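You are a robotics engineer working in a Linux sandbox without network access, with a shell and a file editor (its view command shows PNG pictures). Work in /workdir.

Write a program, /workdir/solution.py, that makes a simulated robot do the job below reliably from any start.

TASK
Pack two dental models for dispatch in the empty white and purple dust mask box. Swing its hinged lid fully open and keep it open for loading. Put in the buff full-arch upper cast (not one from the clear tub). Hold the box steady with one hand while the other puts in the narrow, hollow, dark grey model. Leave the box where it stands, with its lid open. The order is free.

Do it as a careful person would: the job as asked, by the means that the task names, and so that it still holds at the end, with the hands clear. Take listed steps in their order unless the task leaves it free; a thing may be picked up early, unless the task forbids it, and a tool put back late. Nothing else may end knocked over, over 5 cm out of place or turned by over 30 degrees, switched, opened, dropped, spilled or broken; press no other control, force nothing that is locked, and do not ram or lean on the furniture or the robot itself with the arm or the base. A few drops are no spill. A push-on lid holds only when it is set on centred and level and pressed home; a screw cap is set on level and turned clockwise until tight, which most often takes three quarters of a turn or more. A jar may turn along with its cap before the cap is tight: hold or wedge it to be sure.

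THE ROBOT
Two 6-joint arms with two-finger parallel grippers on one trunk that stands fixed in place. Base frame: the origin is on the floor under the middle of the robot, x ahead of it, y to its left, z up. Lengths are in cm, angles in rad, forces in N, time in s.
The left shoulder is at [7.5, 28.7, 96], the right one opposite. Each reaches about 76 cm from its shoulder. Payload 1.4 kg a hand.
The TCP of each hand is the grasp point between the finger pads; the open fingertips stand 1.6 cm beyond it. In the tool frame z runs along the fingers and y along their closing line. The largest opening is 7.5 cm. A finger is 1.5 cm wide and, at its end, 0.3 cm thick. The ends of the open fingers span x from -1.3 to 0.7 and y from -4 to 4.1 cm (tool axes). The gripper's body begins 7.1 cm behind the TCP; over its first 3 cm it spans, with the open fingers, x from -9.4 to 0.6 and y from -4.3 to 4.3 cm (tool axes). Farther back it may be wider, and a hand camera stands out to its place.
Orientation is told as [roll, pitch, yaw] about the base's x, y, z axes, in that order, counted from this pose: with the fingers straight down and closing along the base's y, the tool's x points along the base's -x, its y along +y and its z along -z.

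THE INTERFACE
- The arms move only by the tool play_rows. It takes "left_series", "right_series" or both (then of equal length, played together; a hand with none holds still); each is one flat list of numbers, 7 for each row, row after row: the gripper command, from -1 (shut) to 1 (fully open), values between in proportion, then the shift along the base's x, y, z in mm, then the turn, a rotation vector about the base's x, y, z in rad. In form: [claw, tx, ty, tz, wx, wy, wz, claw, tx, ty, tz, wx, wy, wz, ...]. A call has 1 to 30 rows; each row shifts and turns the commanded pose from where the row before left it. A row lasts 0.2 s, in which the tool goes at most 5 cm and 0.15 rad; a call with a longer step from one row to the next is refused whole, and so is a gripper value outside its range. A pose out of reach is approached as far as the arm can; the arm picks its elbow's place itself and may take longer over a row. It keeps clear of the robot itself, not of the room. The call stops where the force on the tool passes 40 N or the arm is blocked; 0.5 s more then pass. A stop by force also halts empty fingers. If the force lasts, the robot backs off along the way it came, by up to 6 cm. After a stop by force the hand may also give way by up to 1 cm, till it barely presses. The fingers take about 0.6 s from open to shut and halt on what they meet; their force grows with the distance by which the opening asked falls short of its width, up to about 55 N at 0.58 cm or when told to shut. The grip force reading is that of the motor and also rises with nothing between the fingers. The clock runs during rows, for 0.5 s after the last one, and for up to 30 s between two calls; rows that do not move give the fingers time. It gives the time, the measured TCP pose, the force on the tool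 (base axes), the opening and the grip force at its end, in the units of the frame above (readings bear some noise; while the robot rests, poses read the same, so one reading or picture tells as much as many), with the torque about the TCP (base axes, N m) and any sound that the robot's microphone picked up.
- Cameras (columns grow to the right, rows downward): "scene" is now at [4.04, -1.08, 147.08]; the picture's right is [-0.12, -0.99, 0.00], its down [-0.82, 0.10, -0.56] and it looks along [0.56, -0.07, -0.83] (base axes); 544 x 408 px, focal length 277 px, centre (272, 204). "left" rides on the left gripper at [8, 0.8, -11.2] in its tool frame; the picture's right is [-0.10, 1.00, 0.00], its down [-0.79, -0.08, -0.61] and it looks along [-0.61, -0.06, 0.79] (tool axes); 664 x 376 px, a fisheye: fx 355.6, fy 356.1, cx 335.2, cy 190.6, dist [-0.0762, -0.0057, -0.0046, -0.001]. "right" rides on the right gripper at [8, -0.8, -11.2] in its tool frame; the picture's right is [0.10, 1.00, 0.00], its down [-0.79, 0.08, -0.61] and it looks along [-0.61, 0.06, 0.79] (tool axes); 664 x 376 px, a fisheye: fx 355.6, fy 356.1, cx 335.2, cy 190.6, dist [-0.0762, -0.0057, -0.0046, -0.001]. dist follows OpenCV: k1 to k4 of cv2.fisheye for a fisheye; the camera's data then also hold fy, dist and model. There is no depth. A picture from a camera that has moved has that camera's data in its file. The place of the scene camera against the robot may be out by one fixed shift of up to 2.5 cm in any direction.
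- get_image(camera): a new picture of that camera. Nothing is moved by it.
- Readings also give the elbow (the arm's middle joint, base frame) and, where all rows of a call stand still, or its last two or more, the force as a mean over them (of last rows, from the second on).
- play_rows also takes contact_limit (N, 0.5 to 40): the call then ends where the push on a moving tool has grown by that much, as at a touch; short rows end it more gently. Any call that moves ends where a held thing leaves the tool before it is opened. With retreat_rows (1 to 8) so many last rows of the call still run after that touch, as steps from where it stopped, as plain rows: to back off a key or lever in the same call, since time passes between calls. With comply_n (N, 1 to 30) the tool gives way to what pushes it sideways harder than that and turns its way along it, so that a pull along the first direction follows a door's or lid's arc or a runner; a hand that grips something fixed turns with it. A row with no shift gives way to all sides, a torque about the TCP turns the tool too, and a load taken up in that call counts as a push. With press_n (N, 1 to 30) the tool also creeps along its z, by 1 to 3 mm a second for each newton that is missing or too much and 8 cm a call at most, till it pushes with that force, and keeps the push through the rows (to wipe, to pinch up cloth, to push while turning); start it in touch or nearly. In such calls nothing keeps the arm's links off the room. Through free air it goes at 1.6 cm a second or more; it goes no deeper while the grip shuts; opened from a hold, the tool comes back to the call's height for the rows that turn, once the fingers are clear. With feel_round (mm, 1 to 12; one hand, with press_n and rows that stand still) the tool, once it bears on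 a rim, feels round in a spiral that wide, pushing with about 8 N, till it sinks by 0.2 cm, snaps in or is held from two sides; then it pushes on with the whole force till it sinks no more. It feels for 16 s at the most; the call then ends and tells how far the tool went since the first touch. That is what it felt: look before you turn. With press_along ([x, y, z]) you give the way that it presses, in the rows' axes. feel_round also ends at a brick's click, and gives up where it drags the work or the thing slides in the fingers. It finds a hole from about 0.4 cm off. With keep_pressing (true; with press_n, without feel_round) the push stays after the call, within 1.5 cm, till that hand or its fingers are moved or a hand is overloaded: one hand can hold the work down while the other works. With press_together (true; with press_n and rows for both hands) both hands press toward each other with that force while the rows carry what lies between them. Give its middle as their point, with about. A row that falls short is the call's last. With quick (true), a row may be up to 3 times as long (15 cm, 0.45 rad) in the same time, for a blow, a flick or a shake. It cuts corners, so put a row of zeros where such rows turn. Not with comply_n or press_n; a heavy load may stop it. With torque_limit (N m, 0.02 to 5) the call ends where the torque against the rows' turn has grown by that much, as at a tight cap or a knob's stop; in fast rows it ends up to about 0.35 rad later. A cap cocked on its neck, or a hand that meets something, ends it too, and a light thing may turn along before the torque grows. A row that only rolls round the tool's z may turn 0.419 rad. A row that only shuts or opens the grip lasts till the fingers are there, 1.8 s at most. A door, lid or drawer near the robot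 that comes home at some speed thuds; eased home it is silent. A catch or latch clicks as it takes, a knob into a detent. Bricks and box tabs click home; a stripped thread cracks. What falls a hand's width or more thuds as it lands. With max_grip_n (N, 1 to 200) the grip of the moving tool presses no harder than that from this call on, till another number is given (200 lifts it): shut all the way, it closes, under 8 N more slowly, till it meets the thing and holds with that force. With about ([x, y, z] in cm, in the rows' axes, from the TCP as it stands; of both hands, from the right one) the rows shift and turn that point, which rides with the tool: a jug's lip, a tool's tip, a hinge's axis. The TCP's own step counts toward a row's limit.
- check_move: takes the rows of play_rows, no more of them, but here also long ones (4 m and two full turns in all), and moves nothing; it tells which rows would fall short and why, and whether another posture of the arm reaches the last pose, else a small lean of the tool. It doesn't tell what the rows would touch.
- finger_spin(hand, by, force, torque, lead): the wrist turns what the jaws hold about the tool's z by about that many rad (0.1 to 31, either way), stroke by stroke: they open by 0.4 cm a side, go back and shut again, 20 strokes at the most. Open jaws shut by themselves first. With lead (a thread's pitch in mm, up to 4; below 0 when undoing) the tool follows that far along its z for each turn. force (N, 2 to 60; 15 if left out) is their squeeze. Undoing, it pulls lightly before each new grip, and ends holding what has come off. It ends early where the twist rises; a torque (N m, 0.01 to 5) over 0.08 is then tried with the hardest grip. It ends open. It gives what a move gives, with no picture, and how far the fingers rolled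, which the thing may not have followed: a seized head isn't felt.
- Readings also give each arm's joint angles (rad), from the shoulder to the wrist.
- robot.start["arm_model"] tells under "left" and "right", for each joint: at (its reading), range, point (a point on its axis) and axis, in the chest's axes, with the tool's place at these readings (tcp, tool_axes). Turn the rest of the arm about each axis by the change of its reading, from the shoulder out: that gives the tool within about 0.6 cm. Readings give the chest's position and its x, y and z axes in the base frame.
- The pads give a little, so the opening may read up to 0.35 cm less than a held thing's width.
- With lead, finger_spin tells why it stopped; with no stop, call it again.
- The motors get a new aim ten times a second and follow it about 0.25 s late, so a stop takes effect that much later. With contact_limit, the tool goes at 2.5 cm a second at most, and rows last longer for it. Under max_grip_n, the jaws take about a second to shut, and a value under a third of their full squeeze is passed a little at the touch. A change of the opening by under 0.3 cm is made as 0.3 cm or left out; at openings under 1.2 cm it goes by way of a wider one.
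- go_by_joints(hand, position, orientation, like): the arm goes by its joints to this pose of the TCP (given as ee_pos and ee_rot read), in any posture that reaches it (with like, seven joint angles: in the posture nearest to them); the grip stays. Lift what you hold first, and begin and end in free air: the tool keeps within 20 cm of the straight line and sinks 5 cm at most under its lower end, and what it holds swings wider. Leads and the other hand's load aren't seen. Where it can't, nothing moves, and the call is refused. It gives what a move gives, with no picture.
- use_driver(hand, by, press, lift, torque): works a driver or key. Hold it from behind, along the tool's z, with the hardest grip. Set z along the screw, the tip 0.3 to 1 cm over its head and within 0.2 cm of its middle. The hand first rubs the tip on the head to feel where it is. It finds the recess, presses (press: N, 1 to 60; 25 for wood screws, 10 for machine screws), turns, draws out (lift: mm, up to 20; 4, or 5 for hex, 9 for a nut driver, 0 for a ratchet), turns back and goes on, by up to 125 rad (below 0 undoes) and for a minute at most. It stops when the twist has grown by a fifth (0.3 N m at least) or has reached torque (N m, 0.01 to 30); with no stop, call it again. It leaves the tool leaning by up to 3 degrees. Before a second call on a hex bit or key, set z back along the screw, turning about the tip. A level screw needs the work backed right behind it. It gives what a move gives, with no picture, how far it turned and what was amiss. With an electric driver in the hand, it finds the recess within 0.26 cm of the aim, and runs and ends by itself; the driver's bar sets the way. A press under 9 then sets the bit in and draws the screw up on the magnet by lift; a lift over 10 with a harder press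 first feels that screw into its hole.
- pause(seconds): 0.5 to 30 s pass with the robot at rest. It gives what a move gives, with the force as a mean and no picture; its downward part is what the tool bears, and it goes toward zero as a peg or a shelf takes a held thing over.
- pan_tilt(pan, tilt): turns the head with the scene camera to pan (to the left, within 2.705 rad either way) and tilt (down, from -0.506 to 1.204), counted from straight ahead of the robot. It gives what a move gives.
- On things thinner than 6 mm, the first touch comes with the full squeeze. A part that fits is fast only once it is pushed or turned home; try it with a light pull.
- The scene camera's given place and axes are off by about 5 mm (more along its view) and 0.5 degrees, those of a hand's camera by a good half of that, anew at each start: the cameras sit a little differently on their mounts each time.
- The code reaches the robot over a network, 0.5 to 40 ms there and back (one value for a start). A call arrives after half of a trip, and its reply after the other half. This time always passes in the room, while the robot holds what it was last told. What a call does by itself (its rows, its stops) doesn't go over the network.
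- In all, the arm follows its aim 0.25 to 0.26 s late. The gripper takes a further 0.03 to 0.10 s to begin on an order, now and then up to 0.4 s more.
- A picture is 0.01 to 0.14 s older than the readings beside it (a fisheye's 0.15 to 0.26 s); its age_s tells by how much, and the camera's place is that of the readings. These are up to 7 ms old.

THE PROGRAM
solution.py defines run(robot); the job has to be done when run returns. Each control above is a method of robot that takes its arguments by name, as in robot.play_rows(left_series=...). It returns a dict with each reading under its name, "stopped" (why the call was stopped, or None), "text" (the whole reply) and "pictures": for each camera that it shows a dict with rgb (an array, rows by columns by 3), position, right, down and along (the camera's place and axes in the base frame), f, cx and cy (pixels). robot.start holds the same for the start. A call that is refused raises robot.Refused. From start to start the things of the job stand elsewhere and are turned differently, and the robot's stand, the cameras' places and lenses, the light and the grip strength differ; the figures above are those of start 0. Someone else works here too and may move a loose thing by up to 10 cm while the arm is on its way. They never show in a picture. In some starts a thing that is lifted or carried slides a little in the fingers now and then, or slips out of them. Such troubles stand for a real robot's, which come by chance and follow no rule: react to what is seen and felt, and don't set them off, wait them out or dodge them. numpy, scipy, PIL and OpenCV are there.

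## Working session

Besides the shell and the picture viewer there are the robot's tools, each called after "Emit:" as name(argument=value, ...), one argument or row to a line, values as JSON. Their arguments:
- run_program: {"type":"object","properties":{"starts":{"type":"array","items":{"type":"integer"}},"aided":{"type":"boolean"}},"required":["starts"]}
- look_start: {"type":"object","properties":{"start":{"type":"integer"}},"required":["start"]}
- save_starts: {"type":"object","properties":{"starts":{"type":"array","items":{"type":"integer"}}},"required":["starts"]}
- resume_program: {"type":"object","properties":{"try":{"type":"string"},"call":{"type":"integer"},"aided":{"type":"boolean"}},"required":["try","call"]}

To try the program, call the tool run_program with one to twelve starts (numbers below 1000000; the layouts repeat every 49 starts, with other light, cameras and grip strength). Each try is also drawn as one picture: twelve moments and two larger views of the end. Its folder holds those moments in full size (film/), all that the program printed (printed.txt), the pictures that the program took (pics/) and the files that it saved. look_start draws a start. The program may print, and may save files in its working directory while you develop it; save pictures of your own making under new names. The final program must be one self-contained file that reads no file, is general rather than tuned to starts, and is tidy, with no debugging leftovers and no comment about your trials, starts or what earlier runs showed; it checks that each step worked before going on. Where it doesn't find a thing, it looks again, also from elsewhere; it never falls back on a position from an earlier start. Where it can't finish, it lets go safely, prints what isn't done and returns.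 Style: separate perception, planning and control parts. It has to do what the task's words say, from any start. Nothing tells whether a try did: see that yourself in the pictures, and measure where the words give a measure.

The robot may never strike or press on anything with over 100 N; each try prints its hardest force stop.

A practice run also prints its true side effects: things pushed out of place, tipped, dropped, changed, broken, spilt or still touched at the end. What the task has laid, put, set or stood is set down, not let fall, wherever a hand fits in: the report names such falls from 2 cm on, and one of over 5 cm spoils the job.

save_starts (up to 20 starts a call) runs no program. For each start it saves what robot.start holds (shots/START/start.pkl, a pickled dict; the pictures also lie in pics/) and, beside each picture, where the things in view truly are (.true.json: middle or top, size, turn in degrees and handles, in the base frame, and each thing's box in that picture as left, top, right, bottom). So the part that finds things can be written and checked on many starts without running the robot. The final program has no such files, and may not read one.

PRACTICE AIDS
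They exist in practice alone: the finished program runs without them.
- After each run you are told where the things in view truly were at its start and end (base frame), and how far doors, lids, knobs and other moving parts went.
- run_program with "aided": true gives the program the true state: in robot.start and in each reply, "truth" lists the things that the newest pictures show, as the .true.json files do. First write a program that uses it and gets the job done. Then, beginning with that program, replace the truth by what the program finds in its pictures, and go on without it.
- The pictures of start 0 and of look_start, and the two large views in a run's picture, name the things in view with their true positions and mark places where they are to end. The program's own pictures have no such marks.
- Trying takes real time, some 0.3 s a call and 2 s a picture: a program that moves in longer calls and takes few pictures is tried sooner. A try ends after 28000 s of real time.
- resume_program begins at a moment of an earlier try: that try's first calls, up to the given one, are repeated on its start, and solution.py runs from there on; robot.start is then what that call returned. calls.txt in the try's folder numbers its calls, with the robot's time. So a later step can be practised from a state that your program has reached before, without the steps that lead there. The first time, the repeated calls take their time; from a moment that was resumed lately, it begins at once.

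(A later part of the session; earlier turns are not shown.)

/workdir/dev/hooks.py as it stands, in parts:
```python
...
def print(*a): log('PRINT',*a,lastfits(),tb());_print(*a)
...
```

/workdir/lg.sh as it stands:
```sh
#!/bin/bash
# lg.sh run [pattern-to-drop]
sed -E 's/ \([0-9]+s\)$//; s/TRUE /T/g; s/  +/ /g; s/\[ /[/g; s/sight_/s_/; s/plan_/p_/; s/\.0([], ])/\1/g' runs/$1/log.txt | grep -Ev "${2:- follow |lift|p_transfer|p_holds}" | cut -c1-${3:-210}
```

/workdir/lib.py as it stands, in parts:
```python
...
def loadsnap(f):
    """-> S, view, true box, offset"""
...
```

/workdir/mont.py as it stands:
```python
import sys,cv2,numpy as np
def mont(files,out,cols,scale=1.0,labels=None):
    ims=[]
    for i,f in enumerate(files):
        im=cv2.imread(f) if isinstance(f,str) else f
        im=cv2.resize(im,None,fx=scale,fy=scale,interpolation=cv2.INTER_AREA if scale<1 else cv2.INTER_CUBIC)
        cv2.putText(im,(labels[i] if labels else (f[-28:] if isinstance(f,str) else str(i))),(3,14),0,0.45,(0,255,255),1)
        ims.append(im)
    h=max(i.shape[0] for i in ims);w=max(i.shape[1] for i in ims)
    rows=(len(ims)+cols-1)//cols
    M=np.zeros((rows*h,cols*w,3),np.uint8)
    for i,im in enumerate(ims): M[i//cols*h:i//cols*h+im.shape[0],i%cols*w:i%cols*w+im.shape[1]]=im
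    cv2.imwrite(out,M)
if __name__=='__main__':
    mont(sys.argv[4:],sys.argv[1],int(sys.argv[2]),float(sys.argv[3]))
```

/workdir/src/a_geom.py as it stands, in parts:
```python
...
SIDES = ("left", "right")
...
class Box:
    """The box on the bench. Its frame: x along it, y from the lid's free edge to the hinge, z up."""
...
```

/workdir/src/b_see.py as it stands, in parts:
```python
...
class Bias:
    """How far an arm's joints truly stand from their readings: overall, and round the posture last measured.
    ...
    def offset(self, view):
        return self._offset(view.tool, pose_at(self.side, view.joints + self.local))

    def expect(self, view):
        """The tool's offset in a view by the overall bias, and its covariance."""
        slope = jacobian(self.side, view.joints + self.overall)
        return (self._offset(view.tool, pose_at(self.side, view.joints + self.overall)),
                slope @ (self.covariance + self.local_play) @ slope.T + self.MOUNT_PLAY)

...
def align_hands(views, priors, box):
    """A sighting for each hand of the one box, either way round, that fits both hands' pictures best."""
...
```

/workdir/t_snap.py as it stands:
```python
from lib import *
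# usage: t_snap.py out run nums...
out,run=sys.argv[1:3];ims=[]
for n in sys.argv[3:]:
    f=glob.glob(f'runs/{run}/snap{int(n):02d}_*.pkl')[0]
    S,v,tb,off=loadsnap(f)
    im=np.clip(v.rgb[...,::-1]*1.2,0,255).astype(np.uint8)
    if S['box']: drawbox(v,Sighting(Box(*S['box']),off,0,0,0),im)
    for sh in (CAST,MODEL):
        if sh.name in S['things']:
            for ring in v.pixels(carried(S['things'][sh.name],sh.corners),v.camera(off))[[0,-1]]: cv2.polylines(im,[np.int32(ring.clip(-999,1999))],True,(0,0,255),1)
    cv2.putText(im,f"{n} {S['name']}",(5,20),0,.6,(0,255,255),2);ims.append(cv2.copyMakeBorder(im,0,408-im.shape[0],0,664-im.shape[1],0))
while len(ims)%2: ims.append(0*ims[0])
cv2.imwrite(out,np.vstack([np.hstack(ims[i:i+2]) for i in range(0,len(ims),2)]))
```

```bash
cd /workdir && ./lg.sh 019_start2 " follow |lift|p_holds|survey" 170 | sed -n '1,3p;14,26p'; ./lg.sh 019_start24 " follow |lift|p_holds|survey|p_transfer" 170 | grep -A9 "^\[13[0-9]\] s_box" | head -12; export OMP_NUM_THREADS=1; sed -n '/^def align_hands/,/^class Bias/p' src/b_see.py; sed -n '/^class Bias/,$p' src/b_see.py
```

```text
[12] PRINT Setback: the cameras do not agree on the box <348 1.00 l-0> <347 0.99 l-0> T[69.5, 4.8] -49 t0 lid -0.0
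[23] PRINT Setback: the cameras do not agree on the box <349 0.99 l-0> <348 0.99 l-0> T[69.5, 4.8] -49 t0 lid -0.0
[34] calibrate box 69.7 4 -51 lid 0 T[69.5, 4.8] -49 t0 lid -0 L[0.4 1.2 -1.3 0.9 2.6 0.8] R[-2. 0.7 -0.2 0.5 -2.7 1. ] H[-0.27 0.49 -0.96] <349 1.00 l-0> <348 0.99 l-0> 
[66] p_transfer r dark model 4.45 fall 2.6 at [5.5 0.2 4.1] -0 up-0.2
[66] p_transfer r dark model 23.07 fall 3.1 at [5.7 -1. 4.5] 1 up-0.2
[66] p_roles dark model l 3.4 pinch 2.0
[66] p_transfer r buff cast 5.66 fall 3.6 at [-3.3 0.3 5.1] -29 up0.5
[66] p_transfer l buff cast 3.23 fall 2.6 at [1.1 0.7 4. ] -40 up0.9
[66] p_roles buff cast l 3.2 
[70] s_thing #19 l True [50.7 -22.7 75.3] -111 up1 T[49.8, -21.4, 75.4] -114 t0
[70] p_transfer l buff cast 4.54 fall 2.7 at [1. 0.7 4.1] -38 up0.9
[72] s_closely #20 l True [50.2 -22.6 75.7] -110 up1 T[49.8, -21.4, 75.4] -114 t0
[77] descend l [0.1 0. 0.1] [-0.1 -0.2 0.1] [0. 0.1 -0.1] [-0. -0.1 0. ] [0.1 -0.2 0.3]
[79] NOTE ['stopped in row 1 (left hand): the held thing left the tool; the commanded pose is now the measured one'] stopped in row 1 (left hand): the held thing left the
[79] PRINT Setback: stopped in row 1 (left hand): the held thing left the tool; the commanded pose is now the measured one T[69.9, 5.1] -48 t0 lid 110.0
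[84] p_transfer l dark model 1.24 fall 1.8 at [-3.2 -0.1 3.2] -71 up0.9
[132] s_box #31 r box 64.8 2.5 63 lid 110 T[65.1, 2.4] 63 t0 lid 110 [0.6 -0.8 1.3 -0.9 1.2 -4.6] d[0.06 -0.19 0.03] <157 0.86 l110>
[136] descend r [0.1 -0. 0.1] [-0. 0. 0.1] [-0.1 -0.2 -0.1] [0. 0.1 -0.1]
[138] set_gap r gap 0.26 F 21.5
[139] shots 32 33 T[63.1, -0.1, 75.8] 148 t0 T[56.1, 18.3, 75.5] -173 t0
[140] steady T[65.2, 2.4] 62 t0 lid 110.0
[143] s_box #34 l box 65 2.3 61 lid 110 T[65.2, 2.3] 62 t0 lid 110 [-0. 0.2 0.1 1. 0.5 -0.1] d[-0.02 0.07 -0.03] <86 0.89 l111>
[146] descend l [-0.2 0.1 -0.5] [-0.5 0.2 -1.1] [0.2 -0.2 1.1]
[146] PRINT Setback: something is in the way of the left hand T[65.2, 2.3] 62 t0 lid 110.0
[157] p_roles dark model l 6.1 pinch 0.1
[160] s_thing #36 l True [55.1 18.7 75.3] -175 up1 T[55.6, 18.5, 75.4] -174 t0
def align_hands(views, priors, box):
    """A sighting for each hand of the one box, either way round, that fits both hands' pictures best."""
    fitters = {side: BoxFitter(view) for side, view in views.items()}
    results = []
    for turn in (0.0, np.pi):
        guess = replace(box, yaw=wrapped(box.yaw + turn))
        alone = [fitter.fit(guess, (1.4, 0.05, 0.002), *priors[side], 4) for side, fitter in fitters.items()]
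        weights = [(sighting.support * sighting.share) ** 2 + 1 for sighting in alone]
        guess = Box(*np.average([(s.box.x, s.box.y, s.box.yaw) for s in alone], 0, weights))
        both = {side: fitter.fit(guess, (0.01, 0.001, 0.002), *priors[side], 6) for side, fitter in fitters.items()}
        results.append((sum(sighting.support * sighting.share for sighting in both.values()), both))
    return max(results, key=lambda result: result[0])[1]
class Bias:
    """How far an arm's joints truly stand from their readings: overall, and round the posture last measured.

    Before any measurement the biases may be large, but only such as leave the fingertips near their reading.
    """
    MOUNT_PLAY = np.diag([0.12] * 3 + [0.005] * 3) ** 2

    def __init__(self, side):
        self.side = side
        spots = np.array([(x, -JOINT_SIGN[side] * y, z) for x in (25, 45) for y in (10, 30) for z in (80, 100)], float)
        slopes = np.array([jacobian(side, joints)[:3] for joints in posture(side, (spots, np.array([FINGERS_DOWN] * 8)))])
        self.covariance = np.linalg.inv(np.eye(6) / 0.06 ** 2 + (transposed(slopes) @ slopes).mean(0) / 0.35 ** 2)
        self.local_play = 0.04 * self.covariance + np.eye(6) * 0.005 ** 2
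        self.overall = self.local = np.zeros(6)

    @staticmethod
    def _offset(read, true):
        return Offset(true[0] - read[0], turn_between(read[1], true[1]))

    def offset(self, view):
        return self._offset(view.tool, pose_at(self.side, view.joints + self.local))

    def expect(self, view):
        """The tool's offset in a view by the overall bias, and its covariance."""
        slope = jacobian(self.side, view.joints + self.overall)
        return (self._offset(view.tool, pose_at(self.side, view.joints + self.overall)),
                slope @ (self.covariance + self.local_play) @ slope.T + self.MOUNT_PLAY)

    def take_in(self, view, sighting):
        """A Kalman step, from a sighting that was fitted with expect as its prior."""
        expected, doubt = self.expect(view)
        gain = np.linalg.solve(doubt, jacobian(self.side, view.joints + self.overall)).T
        surprise = gain @ np.concatenate([sighting.offset.shift - expected.shift, sighting.offset.turn - expected.turn])
        self.local = self.overall + (self.covariance + self.local_play) @ surprise
        self.overall = self.overall + self.covariance @ surprise
        self.covariance = self.covariance - self.covariance @ gain @ (doubt - sighting.doubt) @ gain.T @ self.covariance


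class View:
    """One picture with its camera. A hand's camera also knows the tool's pose and joints as read, and its gap.

    own marks the pixels that the robot itself covers; arms are balls round those that may be in the way.
    """

    def __init__(self, picture, arms=(), tool=None, joints=None, gap=FULL_GAP, mount=np.zeros(3)):
        self.pose = (np.asarray(picture["position"], float) + (0 if tool is None else tool[1] @ mount),
                     np.stack([unit(picture[k]) for k in ("right", "down", "along")], 1))
        self.focal = np.array([picture["f"], picture.get("fy", picture["f"])], float)
        self.bend = np.asarray(picture["dist"], float) if picture.get("model") == "fisheye" else None
        self.centre = np.array([picture["cx"], picture["cy"]], float) - 0.5
        self.tool, self.joints, self.gap = tool, joints, gap
        self.rgb = np.asarray(picture["rgb"])
        self.shape = self.rgb.shape[:2]
        self.own = self._own_hand() if tool is not None else np.zeros(self.shape, bool)
        for centres, radii in arms:
            self.own |= self._behind(centres, radii)
        self._measure_colours()

    def _measure_colours(self):
        """Lightness, redness and blueness as logarithms against the bright, plain surroundings."""
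        smooth = cv2.GaussianBlur(self.rgb.astype(np.float32), (0, 0), 0.7 if self.bend is None else 1.0)
        logs = np.log(smooth + 6)
        value = smooth.mean(2)
        plain = ~self.own & (value > np.percentile(value[~self.own], 45)) & (value < 240)
        if not plain.any():
            plain = ~self.own
        red, blue, light = logs[..., 0] - logs[..., 1], logs[..., 2] - logs[..., 1], np.log(value + 6)
        self.red, self.blue, self.light = (c - np.median(c[plain]) for c in (red, blue, light))
        self.purple = np.clip(np.minimum(self.blue, 3 * (self.red + 0.12)) / 0.45, 0, 1)
        self.dark = ndimage.binary_opening((self.light < -0.85) & (self.blue < 0.22), iterations=1)

    def _own_hand(self):
        """The pixels that the camera's own hand covers, and those outside the lens's circle."""
        mask = np.zeros(self.shape, np.uint8)
        pieces = [np.array(outline((-9.5, -4.4), (0.9, 4.4), -7.0, 1) + outline((-9.5, -4.4), (0.9, 4.4), -10, 1))]
        for sign in (-1, 1):
            rings = [np.array(outline((low, self.gap / 2), (high, self.gap / 2 + thick), z, 1)) * [1, sign, 1]
                     for z, low, high, thick in FINGER]
            pieces += [np.vstack(pair) for pair in zip(rings, rings[1:])]
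        for piece in pieces:
            pixels = self.pixels(carried(self.tool, piece))
            cv2.fillConvexPoly(mask, cv2.convexHull(np.round(pixels).astype(np.int32)), 1)
        rows, columns = np.indices(self.shape)
        rim = np.hypot(columns - self.centre[0], rows - self.centre[1]) > 0.9 * self.focal[0]
        return (cv2.dilate(mask, np.ones((11, 11), np.uint8)) > 0) | rim

    def _behind(self, centres, radii):
        """The pixels that a set of balls covers."""
        rows, columns = np.indices(self.shape)[:, ::2, ::2]
        toward = centres - self.pose[0]
        grazing = np.sqrt(np.maximum((toward ** 2).sum(1) - radii ** 2, 1))
        covered = (self.rays(np.stack([columns, rows], -1)) @ toward.T > grazing).any(-1)
        return covered.repeat(2, 0).repeat(2, 1)[:self.shape[0], :self.shape[1]]

    def camera(self, offset=NO_OFFSET):
        """The camera's pose once the offset of what carries it is allowed for."""
        if self.tool is None:
            return offset.true(self.pose)
        return compose(offset.true(self.tool), compose(inverse(self.tool), self.pose))

    def pixels(self, points, camera=None):
        position, axes = camera or self.pose
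        local = (points - position) @ axes
        if self.bend is None:
            flat = local[..., :2] / np.maximum(local[..., 2:], 1e-3)
        else:
            radius = np.hypot(local[..., 0], local[..., 1]) + 1e-9
            angle = np.arctan2(radius, local[..., 2])
            flat = local[..., :2] * (angle * self._stretch(np.minimum(angle, 1.2)) / radius)[..., None]
        return flat * self.focal + self.centre

    def rays(self, pixels, camera=None):
        flat = (np.asarray(pixels, float) - self.centre) / self.focal
        if self.bend is None:
            local = unit(np.concatenate([flat, np.ones_like(flat[..., :1])], -1))
        else:
            angle = bent = np.linalg.norm(flat, axis=-1, keepdims=True) + 1e-9
            for _ in range(6):
                angle = bent / self._stretch(np.minimum(angle, 1.2))
            local = np.concatenate([flat / bent * np.sin(angle), np.cos(angle)], -1)
        return local @ (camera or self.pose)[1].T

    def _stretch(self, angle):
        square = angle * angle
        k = self.bend
        return 1 + square * (k[0] + square * (k[1] + square * (k[2] + square * k[3])))

    def on_level(self, pixels, height, camera=None):
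        """Where the rays through these pixels meet a level plane."""
        position = (camera or self.pose)[0]
        rays = self.rays(pixels, camera)
        return position + rays * ((height - position[2]) / np.minimum(rays[..., 2], -0.02))[..., None]

    def sample(self, image, pixels, outside=0.0):
        """An image's values at pixel positions of any leading shape."""
        flat = np.clip(pixels.reshape(-1, 2), -9, 9999).astype(np.float32)
        count = len(flat)
        flat = np.concatenate([flat, np.zeros((512 - count % 512, 2), np.float32)]).reshape(-1, 512, 2)
        values = cv2.remap(np.asarray(image, np.float32), flat, None, cv2.INTER_LINEAR,
                           borderMode=cv2.BORDER_CONSTANT, borderValue=(outside,) * 4)
        return values.reshape((-1,) + image.shape[2:])[:count].reshape(pixels.shape[:-1] + image.shape[2:])


# The outline of a finger as its own camera sees it: tool x, y beyond the pad, z.
FINGER_OUTLINE = np.array([[0.6, 1.9, -4.0], [0.55, 1.57, -3.0], [0.5, 1.2, -2.0], [0.45, 0.89, -1.0], [0.4, 0.72, 0.0],
                           [0.33, 0.58, 1.0], [0.3, 0.48, 1.5], [0.3, 0.3, 1.72], [0.2, 0.12, 1.7], [-0.5, 0.0, 1.55],
                           [-1.35, 0.0, 0.35], [-2.25, 0.0, -1.2]])


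def mount_shift(view):
    """How far a hand's camera sits from its told place (tool axes), judged by the open fingers' outline."""
    knots = np.arange(len(FINGER_OUTLINE))
    line = np.stack([np.interp(np.arange(0, knots[-1], 0.2), knots, column) for column in FINGER_OUTLINE.T], 1)
    rng = np.random.default_rng(0)
    shifts = rng.normal(size=(1500, 3)) * 0.3
    for reach in (5, 4, 3, 2.5, 2, 2, 2):
        score = -0.5 * (shifts ** 2).sum(1)
        for sign in (-1, 1):
            points = (line + [0, view.gap / 2, 0]) * [1, sign, 1]
            pixels = view.pixels(carried(view.tool, points - shifts[:, None]))
            tangent = unit(np.gradient(pixels, axis=1))
            outward = reach * sign * np.stack([-tangent[..., 1], tangent[..., 0]], -1)
            outward *= np.sign(((pixels - pixels.mean(1, keepdims=True)) * outward).sum())
            contrast = view.sample(view.light, pixels + outward) - view.sample(view.light, pixels - outward)
            score += np.clip(contrast, -0.2, 1.2).sum(1)
        best = shifts[np.argsort(-score)[:30]]
        shifts = np.vstack([best, best.repeat(10, 0) + rng.normal(size=(300, 3)) * 0.015 * reach])
    return best[:10].mean(0)


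# ---------------------------------------------------------------- the box

def wall_wave(x):
    """Height of the purple wave along the foot of the long walls."""
    return 1.72 - 0.34 * np.sin(1.5 * np.pi * (x / HALF_LENGTH + 1))


def lid_wave(x):
    """Depth of the purple wave along the lid's free edge."""
    return 2.8 - 0.47 * np.sin(1.5 * np.pi * (x / HALF_LENGTH + 1))


def box_surface(origin, rays, lid):
    """For rays in the box's frame: how far off they meet it, on which face (0: none), and if on purple."""
    reach = np.full(rays.shape[:-1], np.inf)
    face = np.zeros(rays.shape[:-1], int)
    purple = np.zeros(rays.shape[:-1], bool)
    to_lid = inverse(lid_pose(lid))
    body = (origin, rays, (-HALF_LENGTH, -HALF_WIDTH, 0), (HALF_LENGTH, HALF_WIDTH, RIM))
    cover = (to_lid[0] + to_lid[1] @ origin, rays @ to_lid[1].T, (-HALF_LENGTH, -LID_DEPTH, 0), (HALF_LENGTH, 0, CARD))
    number = 0
    for is_lid, (start, along, low, high) in enumerate((body, cover)):
        for axis in range(3):
            for upper in (0, 1):
                number += 1
                if not is_lid and axis == 2 and upper:
                    continue
                step = along[..., axis]
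                distance = ((high if upper else low)[axis] - start[axis]) / np.where(np.abs(step) < 1e-9, 1e-9, step)
                point = start + along * distance[..., None]
                hit = (distance > 0) & (distance < reach)
                for other in {0, 1, 2} - {axis}:
                    hit &= (point[..., other] >= low[other]) & (point[..., other] <= high[other])
                outer = (step < 0) == bool(upper)
                if is_lid:
                    inked = (axis == 2 and bool(upper)) & (point[..., 1] + LID_DEPTH < lid_wave(point[..., 0]))
                else:
                    inked = (axis == 0) | ((axis == 1) & (point[..., 2] < wall_wave(point[..., 0])))
                reach[hit], face[hit], purple[hit] = distance[hit], number, (inked & outer)[hit]
    return reach, face, purple


@lru_cache(maxsize=None)
def box_edges(spacing):
    """Points along the box's edges and printed lines, a point further along each, and which lie on the lid."""
    lines = []

    def add(function, length, on_lid=False):
        count = max(2, int(length / spacing))
        for share in (np.arange(count) + 0.5) / count:
            lines.append((*function(2 * share - 1), *function(2 * share - 0.998), on_lid))

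    for sign in (-1, 1):
        for z in (0, RIM):
            add(lambda t: (t * HALF_LENGTH, sign * HALF_WIDTH, z), 2 * HALF_LENGTH)
            add(lambda t: (sign * HALF_LENGTH, t * HALF_WIDTH, z), 2 * HALF_WIDTH)
        for end in (-1, 1):
            add(lambda t: (end * HALF_LENGTH, sign * HALF_WIDTH, RIM * (t + 1) / 2), RIM)
        add(lambda t: (t * HALF_LENGTH, sign * HALF_WIDTH, wall_wave(t * HALF_LENGTH)), 2 * HALF_LENGTH)
        add(lambda t: (sign * HALF_LENGTH, HALF_WIDTH * (t - 1), CARD), LID_DEPTH, True)
        add(lambda t: (t * HALF_LENGTH, HALF_WIDTH * (sign - 1), CARD), 2 * HALF_LENGTH, True)
    add(lambda t: (t * HALF_LENGTH, lid_wave(t * HALF_LENGTH) - LID_DEPTH, CARD), 2 * HALF_LENGTH, True)
    lines = np.array(lines, float)
    return lines[:, :3], lines[:, 3:6], lines[:, 6] > 0


@dataclass(frozen=True)
class Sighting:
    """The box as one camera saw it, that camera's offset with its covariance, and how well the picture bore it out."""
    box: Box
    offset: Offset
    doubt: np.ndarray
    support: float
    share: float


class BoxFitter:
    """Lays the box's edges onto a picture. The state is x, y, yaw, lid, offset shift, offset turn."""

    def __init__(self, view):
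        self.view = view
        self.edges = box_edges(0.45 if view.tool is not None else 0.6)
        blocked = view.own | ndimage.binary_dilation(view.dark, iterations=2 if view.tool is None else 4)
        self.layers = np.dstack([view.light, 1.5 * view.red, 1.5 * view.blue, view.purple])
        self.free = (~blocked).astype(np.float32)

    @staticmethod
    def _join(box, offset):
        return np.concatenate([[box.x, box.y, box.yaw, box.lid], offset.shift, offset.turn])

    @staticmethod
    def _split(state):
        return Box(*state[:4]), Offset(state[4:7], state[7:])

    def _locate(self, state):
        """The edge points in the box's frame, the camera in that frame, and the points' pixels."""
        box, offset = self._split(state)
        camera = compose(inverse(box.pose), self.view.camera(offset))
        points, ahead, on_lid = self.edges
        both = np.stack([points, ahead])
        both[:, on_lid] = carried(lid_pose(box.lid), both[:, on_lid])
        return both[0], camera, self.view.pixels(both, camera)

    def _profiles(self, state, span):
        """For each edge point in sight: how its pixel moves with the state, and the contrast across it."""
        view = self.view
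        points, camera, (pixels, ahead) = self._locate(state)
        tangent = unit(ahead - pixels)
        normal = np.stack([-tangent[:, 1], tangent[:, 0]], 1)
        aside = 1.0 if view.tool is None else 1.8
        probes = np.stack([pixels, pixels - aside * normal, pixels + aside * normal])
        reach, face, purple = box_surface(camera[0], view.rays(probes, camera), state[3])
        distance = np.linalg.norm(points - camera[0], axis=1)
        ink = purple[2].astype(float) - purple[1]
        seen = (reach[0] > distance - 0.35) & ((face[1] != face[2]) | (ink != 0))
        seen &= view.sample(self.free, pixels) > (0.5 if span < 8 else -1)
        seen &= (np.abs(pixels - view.centre) < view.centre + span / 2).all(1)
        moves = np.stack([((self._locate(state + 1e-3 * step)[2][0] - pixels) * normal).sum(1) * 1e3
                          for step in np.eye(len(state))], 1)[seen]
        across = np.arange(-span - 1, span + 2)
        along = np.array([-1.0, 0, 1]) * (1 if view.tool is None else 2.5)
        grid = (pixels[seen, None, None] + across[:, None, None] * normal[seen, None, None]
                + along[:, None] * tangent[seen, None, None])
        colours = view.sample(self.layers, grid).mean(2)
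        free = view.sample(self.free, grid).min(2) > 0.99
        free = free[:, 2:] & free[:, :-2]
        change = colours[:, 2:] - colours[:, :-2]
        plain = np.linalg.norm(change[..., :3], axis=-1)
        inked = np.maximum(change[..., 3] * ink[seen, None], 0)
        faint = 0.06 if view.tool is None else 0.03
        plain, inked = plain ** 2 / (plain ** 2 + faint ** 2), inked / (inked + 0.12)
        is_ink = (ink[seen] != 0)[:, None]
        response = np.where(is_ink, 0.35 * plain + 1.25 * inked, 0.8 * plain * (np.abs(change[..., 3]) < 0.15))
        steep = np.where(is_ink, np.abs(change[..., 3]), 0) + np.linalg.norm(change[..., :3], axis=-1)
        return moves, response * free, steep * free, free, is_ink[:, 0], pixels[seen]

    def _search(self, state, prior, whiten, span, scale, rng):
        """A wide search over small motions of all the edges at once."""
        moves, response, _, free, _, _ = self._profiles(state, span)
        if len(moves) < 10:
            return state
        response = np.where(free, response, 0.2)
        rows = np.arange(len(moves))
        steps = scale * rng.normal(size=(3000, len(state))) @ np.linalg.inv(whiten).T
        steps[0] = 0
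        for blur in (span / 7, span / 11, span / 18, span / 30):
            table = ndimage.maximum_filter1d(response, 1 + 2 * int(blur / 2), axis=1)
            table = np.pad(ndimage.gaussian_filter1d(table, max(blur / 2, 0.7), axis=1), ((0, 0), (1, 1)), constant_values=0.1)
            for _ in range(2):
                columns = np.clip(np.round(steps @ moves.T).astype(int) + span + 1, 0, 2 * span + 2)
                score = table[rows, columns].sum(1) - 0.8 * (((state + steps - prior) @ whiten.T) ** 2).sum(1)
                best = steps[np.argsort(-score)[:60]]
                picks = rng.integers(0, len(best), (3, 700))
                steps = np.vstack([best, best[picks[0]] + 0.55 * (best[picks[1]] - best[picks[2]])])
        return state + best[0]

    def _polish(self, state, prior, whiten, span):
        """One weighted least-squares step onto the nearest strong edges."""
        moves, response, steep, free, is_ink, _ = self._profiles(state, span)
        information = whiten.T @ whiten
        if len(moves) < 10:
            return state, information, 0.0, 0.0
        across = np.arange(-span, span + 1)
        rows = np.arange(len(moves))
        peak = np.argmax(response * np.sqrt(steep) * np.exp(-(across / span) ** 2), 1).clip(1, 2 * span - 1)
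        before, at, after = (steep[rows, peak + k] for k in (-1, 0, 1))
        shift = across[peak] + np.clip((after - before) / np.maximum(2 * (2 * at - before - after), 1e-6), -0.5, 0.5)
        strength = response[rows, peak] * (free[rows, peak - 1] & free[rows, peak + 1])
        step = np.zeros(len(state))
        for width in (span, span / 2, span / 3, span / 3):
            weight = 0.15 * strength ** 2 / (1 + ((shift - moves @ step) / width) ** 2) ** 2
            total = information + moves.T @ (moves * weight[:, None])
            step = np.linalg.solve(total, moves.T @ (weight * shift) + information @ (prior - state))
        agreeing = strength * (np.abs(shift - moves @ step) < 1.3)
        return state + step, total, agreeing.sum(), agreeing.sum() / np.where(is_ink, 1.3, 0.7).sum()

    def fit(self, box, spread, offset, doubt=1e-8 * np.eye(6), tries=2):
        """The best sighting near a guess: a box with the spreads of its place, yaw and lid, an offset with its covariance."""
        prior = self._join(box, offset)
        whiten = np.linalg.inv(np.linalg.cholesky(block_diag(np.diag(np.square([spread[0], *spread])), doubt)))
        rng = np.random.default_rng(0)
        spans = (56, 24, 10) if self.view.tool is not None else (10,)
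        best = None
        for attempt in range(tries + 1):
            state = prior
            for span in spans if attempt else spans[-1:]:
                state = self._search(state, prior, whiten, span, 1.2 * span / spans[0], rng)
            for span in (5, 4, 3, 3):
                state, information, support, share = self._polish(state, prior, whiten, span)
            merit = support * share - ((whiten @ (state - prior)) ** 2).sum()
            if best is None or merit > best[0]:
                best = merit, Sighting(*self._split(state), np.linalg.inv(information)[4:, 4:], support, share)
        return best[1]

    def evidence(self, box, offset):
        """How much of the box's edges stands out in the picture, less a share for all that should."""
        _, response, _, free, _, pixels = self._profiles(self._join(box, offset), 4)
        gain = response[:, 3:6].max(1) - 0.5 * response[:, [0, 1, 7, 8]].mean(1) - 0.3
        overlap = np.exp(-((pixels[:, None] - pixels) ** 2).sum(-1) / 6).sum(1)
        return float((gain / overlap)[free[:, 4]].sum())


def ink_match(view, box, offset, span):
    """Slide the box's purple print over the picture: how well it matches at best, and the box there."""
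    camera = view.camera(offset)
    middle = np.round(view.pixels(box.middle + 2 * UP, camera)).astype(int)
    half = int(16 * view.focal[0] / np.linalg.norm(box.middle - camera[0]))
    steps = np.arange(-half, half + 1)
    grid = np.stack(np.meshgrid(steps, steps), -1) + middle
    local = compose(inverse(box.pose), camera)
    _, face, purple = box_surface(local[0], view.rays(grid, local), box.lid)
    ink = cv2.GaussianBlur(purple.astype(np.float32), (0, 0), 1.2)
    near = cv2.dilate((face > 0).astype(np.float32), np.ones((13, 13), np.uint8))
    steps = np.arange(-half - span, half + span + 1)
    seen = view.sample(cv2.GaussianBlur(view.purple, (0, 0), 0.9), np.stack(np.meshgrid(steps, steps), -1) + middle)
    match = 2 * cv2.matchTemplate(seen, ink, cv2.TM_CCORR)
    match /= cv2.matchTemplate(seen ** 2, near, cv2.TM_CCORR) + (ink ** 2).sum() + 5
    _, score, _, corner = cv2.minMaxLoc(match)
    height = box.middle[2] + 2
    shift = view.on_level(middle + np.array(corner) - span, height, camera) - view.on_level(middle, height, camera)
    return score, replace(box, x=box.x + shift[0], y=box.y + shift[1])


def search_box(view, offset, lids, yaws=np.arange(0, 2 * np.pi, np.pi / 18)):
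    """Look for the box all over a picture of the head camera, with its lid near one of the given angles."""
    camera = view.camera(offset)
    mass = cv2.GaussianBlur(ndimage.minimum_filter(view.purple * (view.light > -1.9), 2) ** 2, (0, 0), 7)
    rows, columns = np.indices(view.shape)
    spots = view.on_level(np.stack([columns, rows], -1), BENCH_Z + RIM / 2, camera)
    mass[np.hypot(spots[..., 0] - 55, spots[..., 1]) > 45] = 0
    x, y, _ = spots[np.unravel_index(np.argmax(mass), mass.shape)]
    guesses = [ink_match(view, Box(x, y, yaw, lid), offset, 36) for yaw in yaws for lid in lids]
    guesses = sorted(guesses, key=lambda guess: -guess[0])[:6]
    fitter = BoxFitter(view)
    found = []
    for _, guess in guesses:
        guess = ink_match(view, guess, offset, 6)[1]
        sighting = fitter.fit(guess, (0.8, 0.1, 0.25 if len(lids) > 1 else 0.02), offset, tries=1)
        found.append((ink_match(view, sighting.box, offset, 1)[0] + sighting.share, sighting))
    merit, sighting = max(found, key=lambda pair: pair[0])
    return sighting if merit > 0.9 else None


def track_box(view, offset, box):
    """Find the box again in a picture of the head camera, with its lid at any angle."""
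    fitter = BoxFitter(view)
    lids = np.linspace(0, LID_STOP, 12)
    sightings = [fitter.fit(replace(box, lid=lid), (0.7, 0.08, 0.08), offset, tries=1) for lid in lids]
    best = max(sightings, key=lambda sighting: fitter.evidence(sighting.box, offset))
    return best if best.share > 0.55 and ink_match(view, best.box, offset, 1)[0] > 0.5 else None


def align_hands(views, priors, box):
    """A sighting for each hand of the one box, either way round, that fits both hands' pictures best."""
    fitters = {side: BoxFitter(view) for side, view in views.items()}
    results = []
    for turn in (0.0, np.pi):
        guess = replace(box, yaw=wrapped(box.yaw + turn))
        alone = [fitter.fit(guess, (1.4, 0.05, 0.002), *priors[side], 4) for side, fitter in fitters.items()]
        weights = [(sighting.support * sighting.share) ** 2 + 1 for sighting in alone]
        guess = Box(*np.average([(s.box.x, s.box.y, s.box.yaw) for s in alone], 0, weights))
        both = {side: fitter.fit(guess, (0.01, 0.001, 0.002), *priors[side], 6) for side, fitter in fitters.items()}
        results.append((sum(sighting.support * sighting.share for sighting in both.values()), both))
    return max(results, key=lambda result: result[0])[1]
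```

```bash
cd /workdir && export OMP_NUM_THREADS=1 OPENBLAS_NUM_THREADS=1 && python t_snap.py v/b.png 019_start2 2 3 10 11
```

```text
(no output)
```

View /workdir/v/b.png

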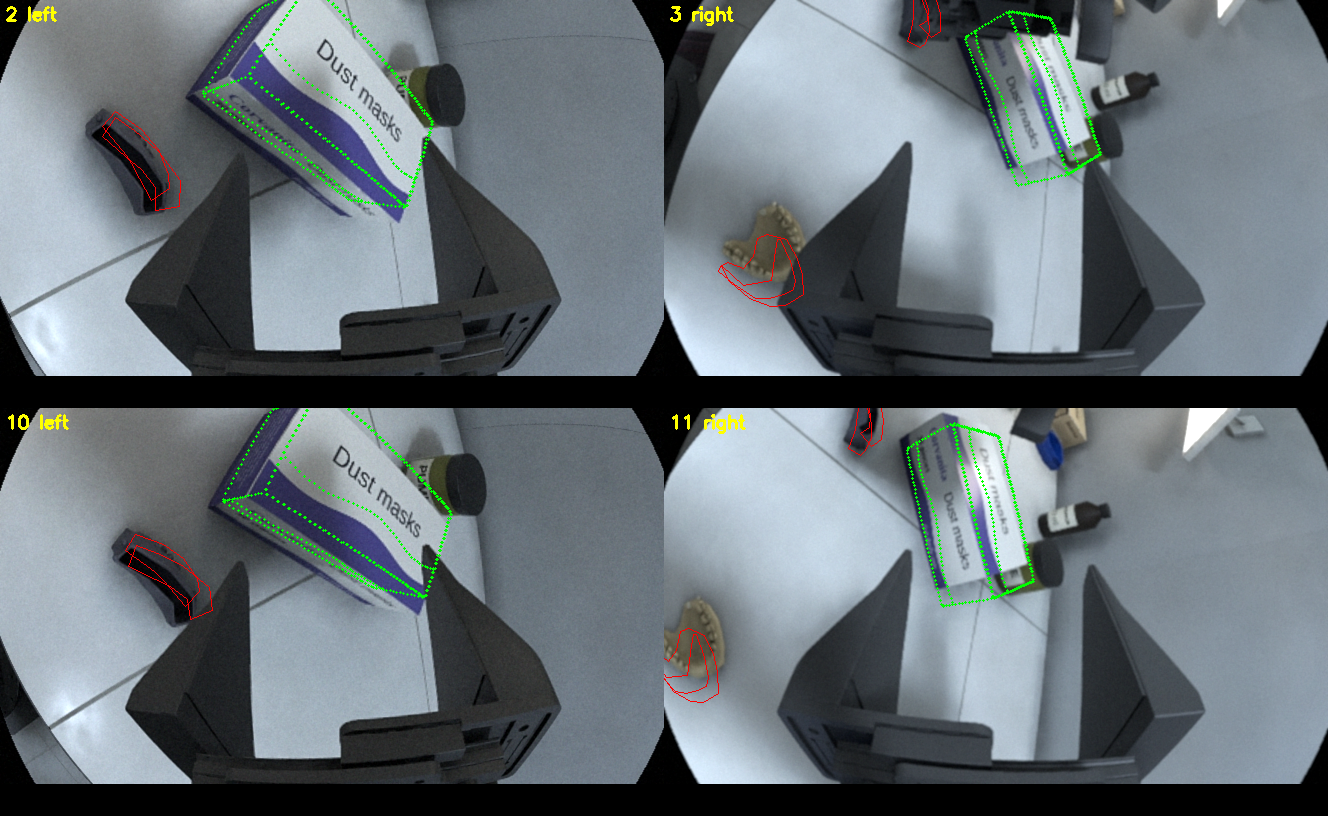

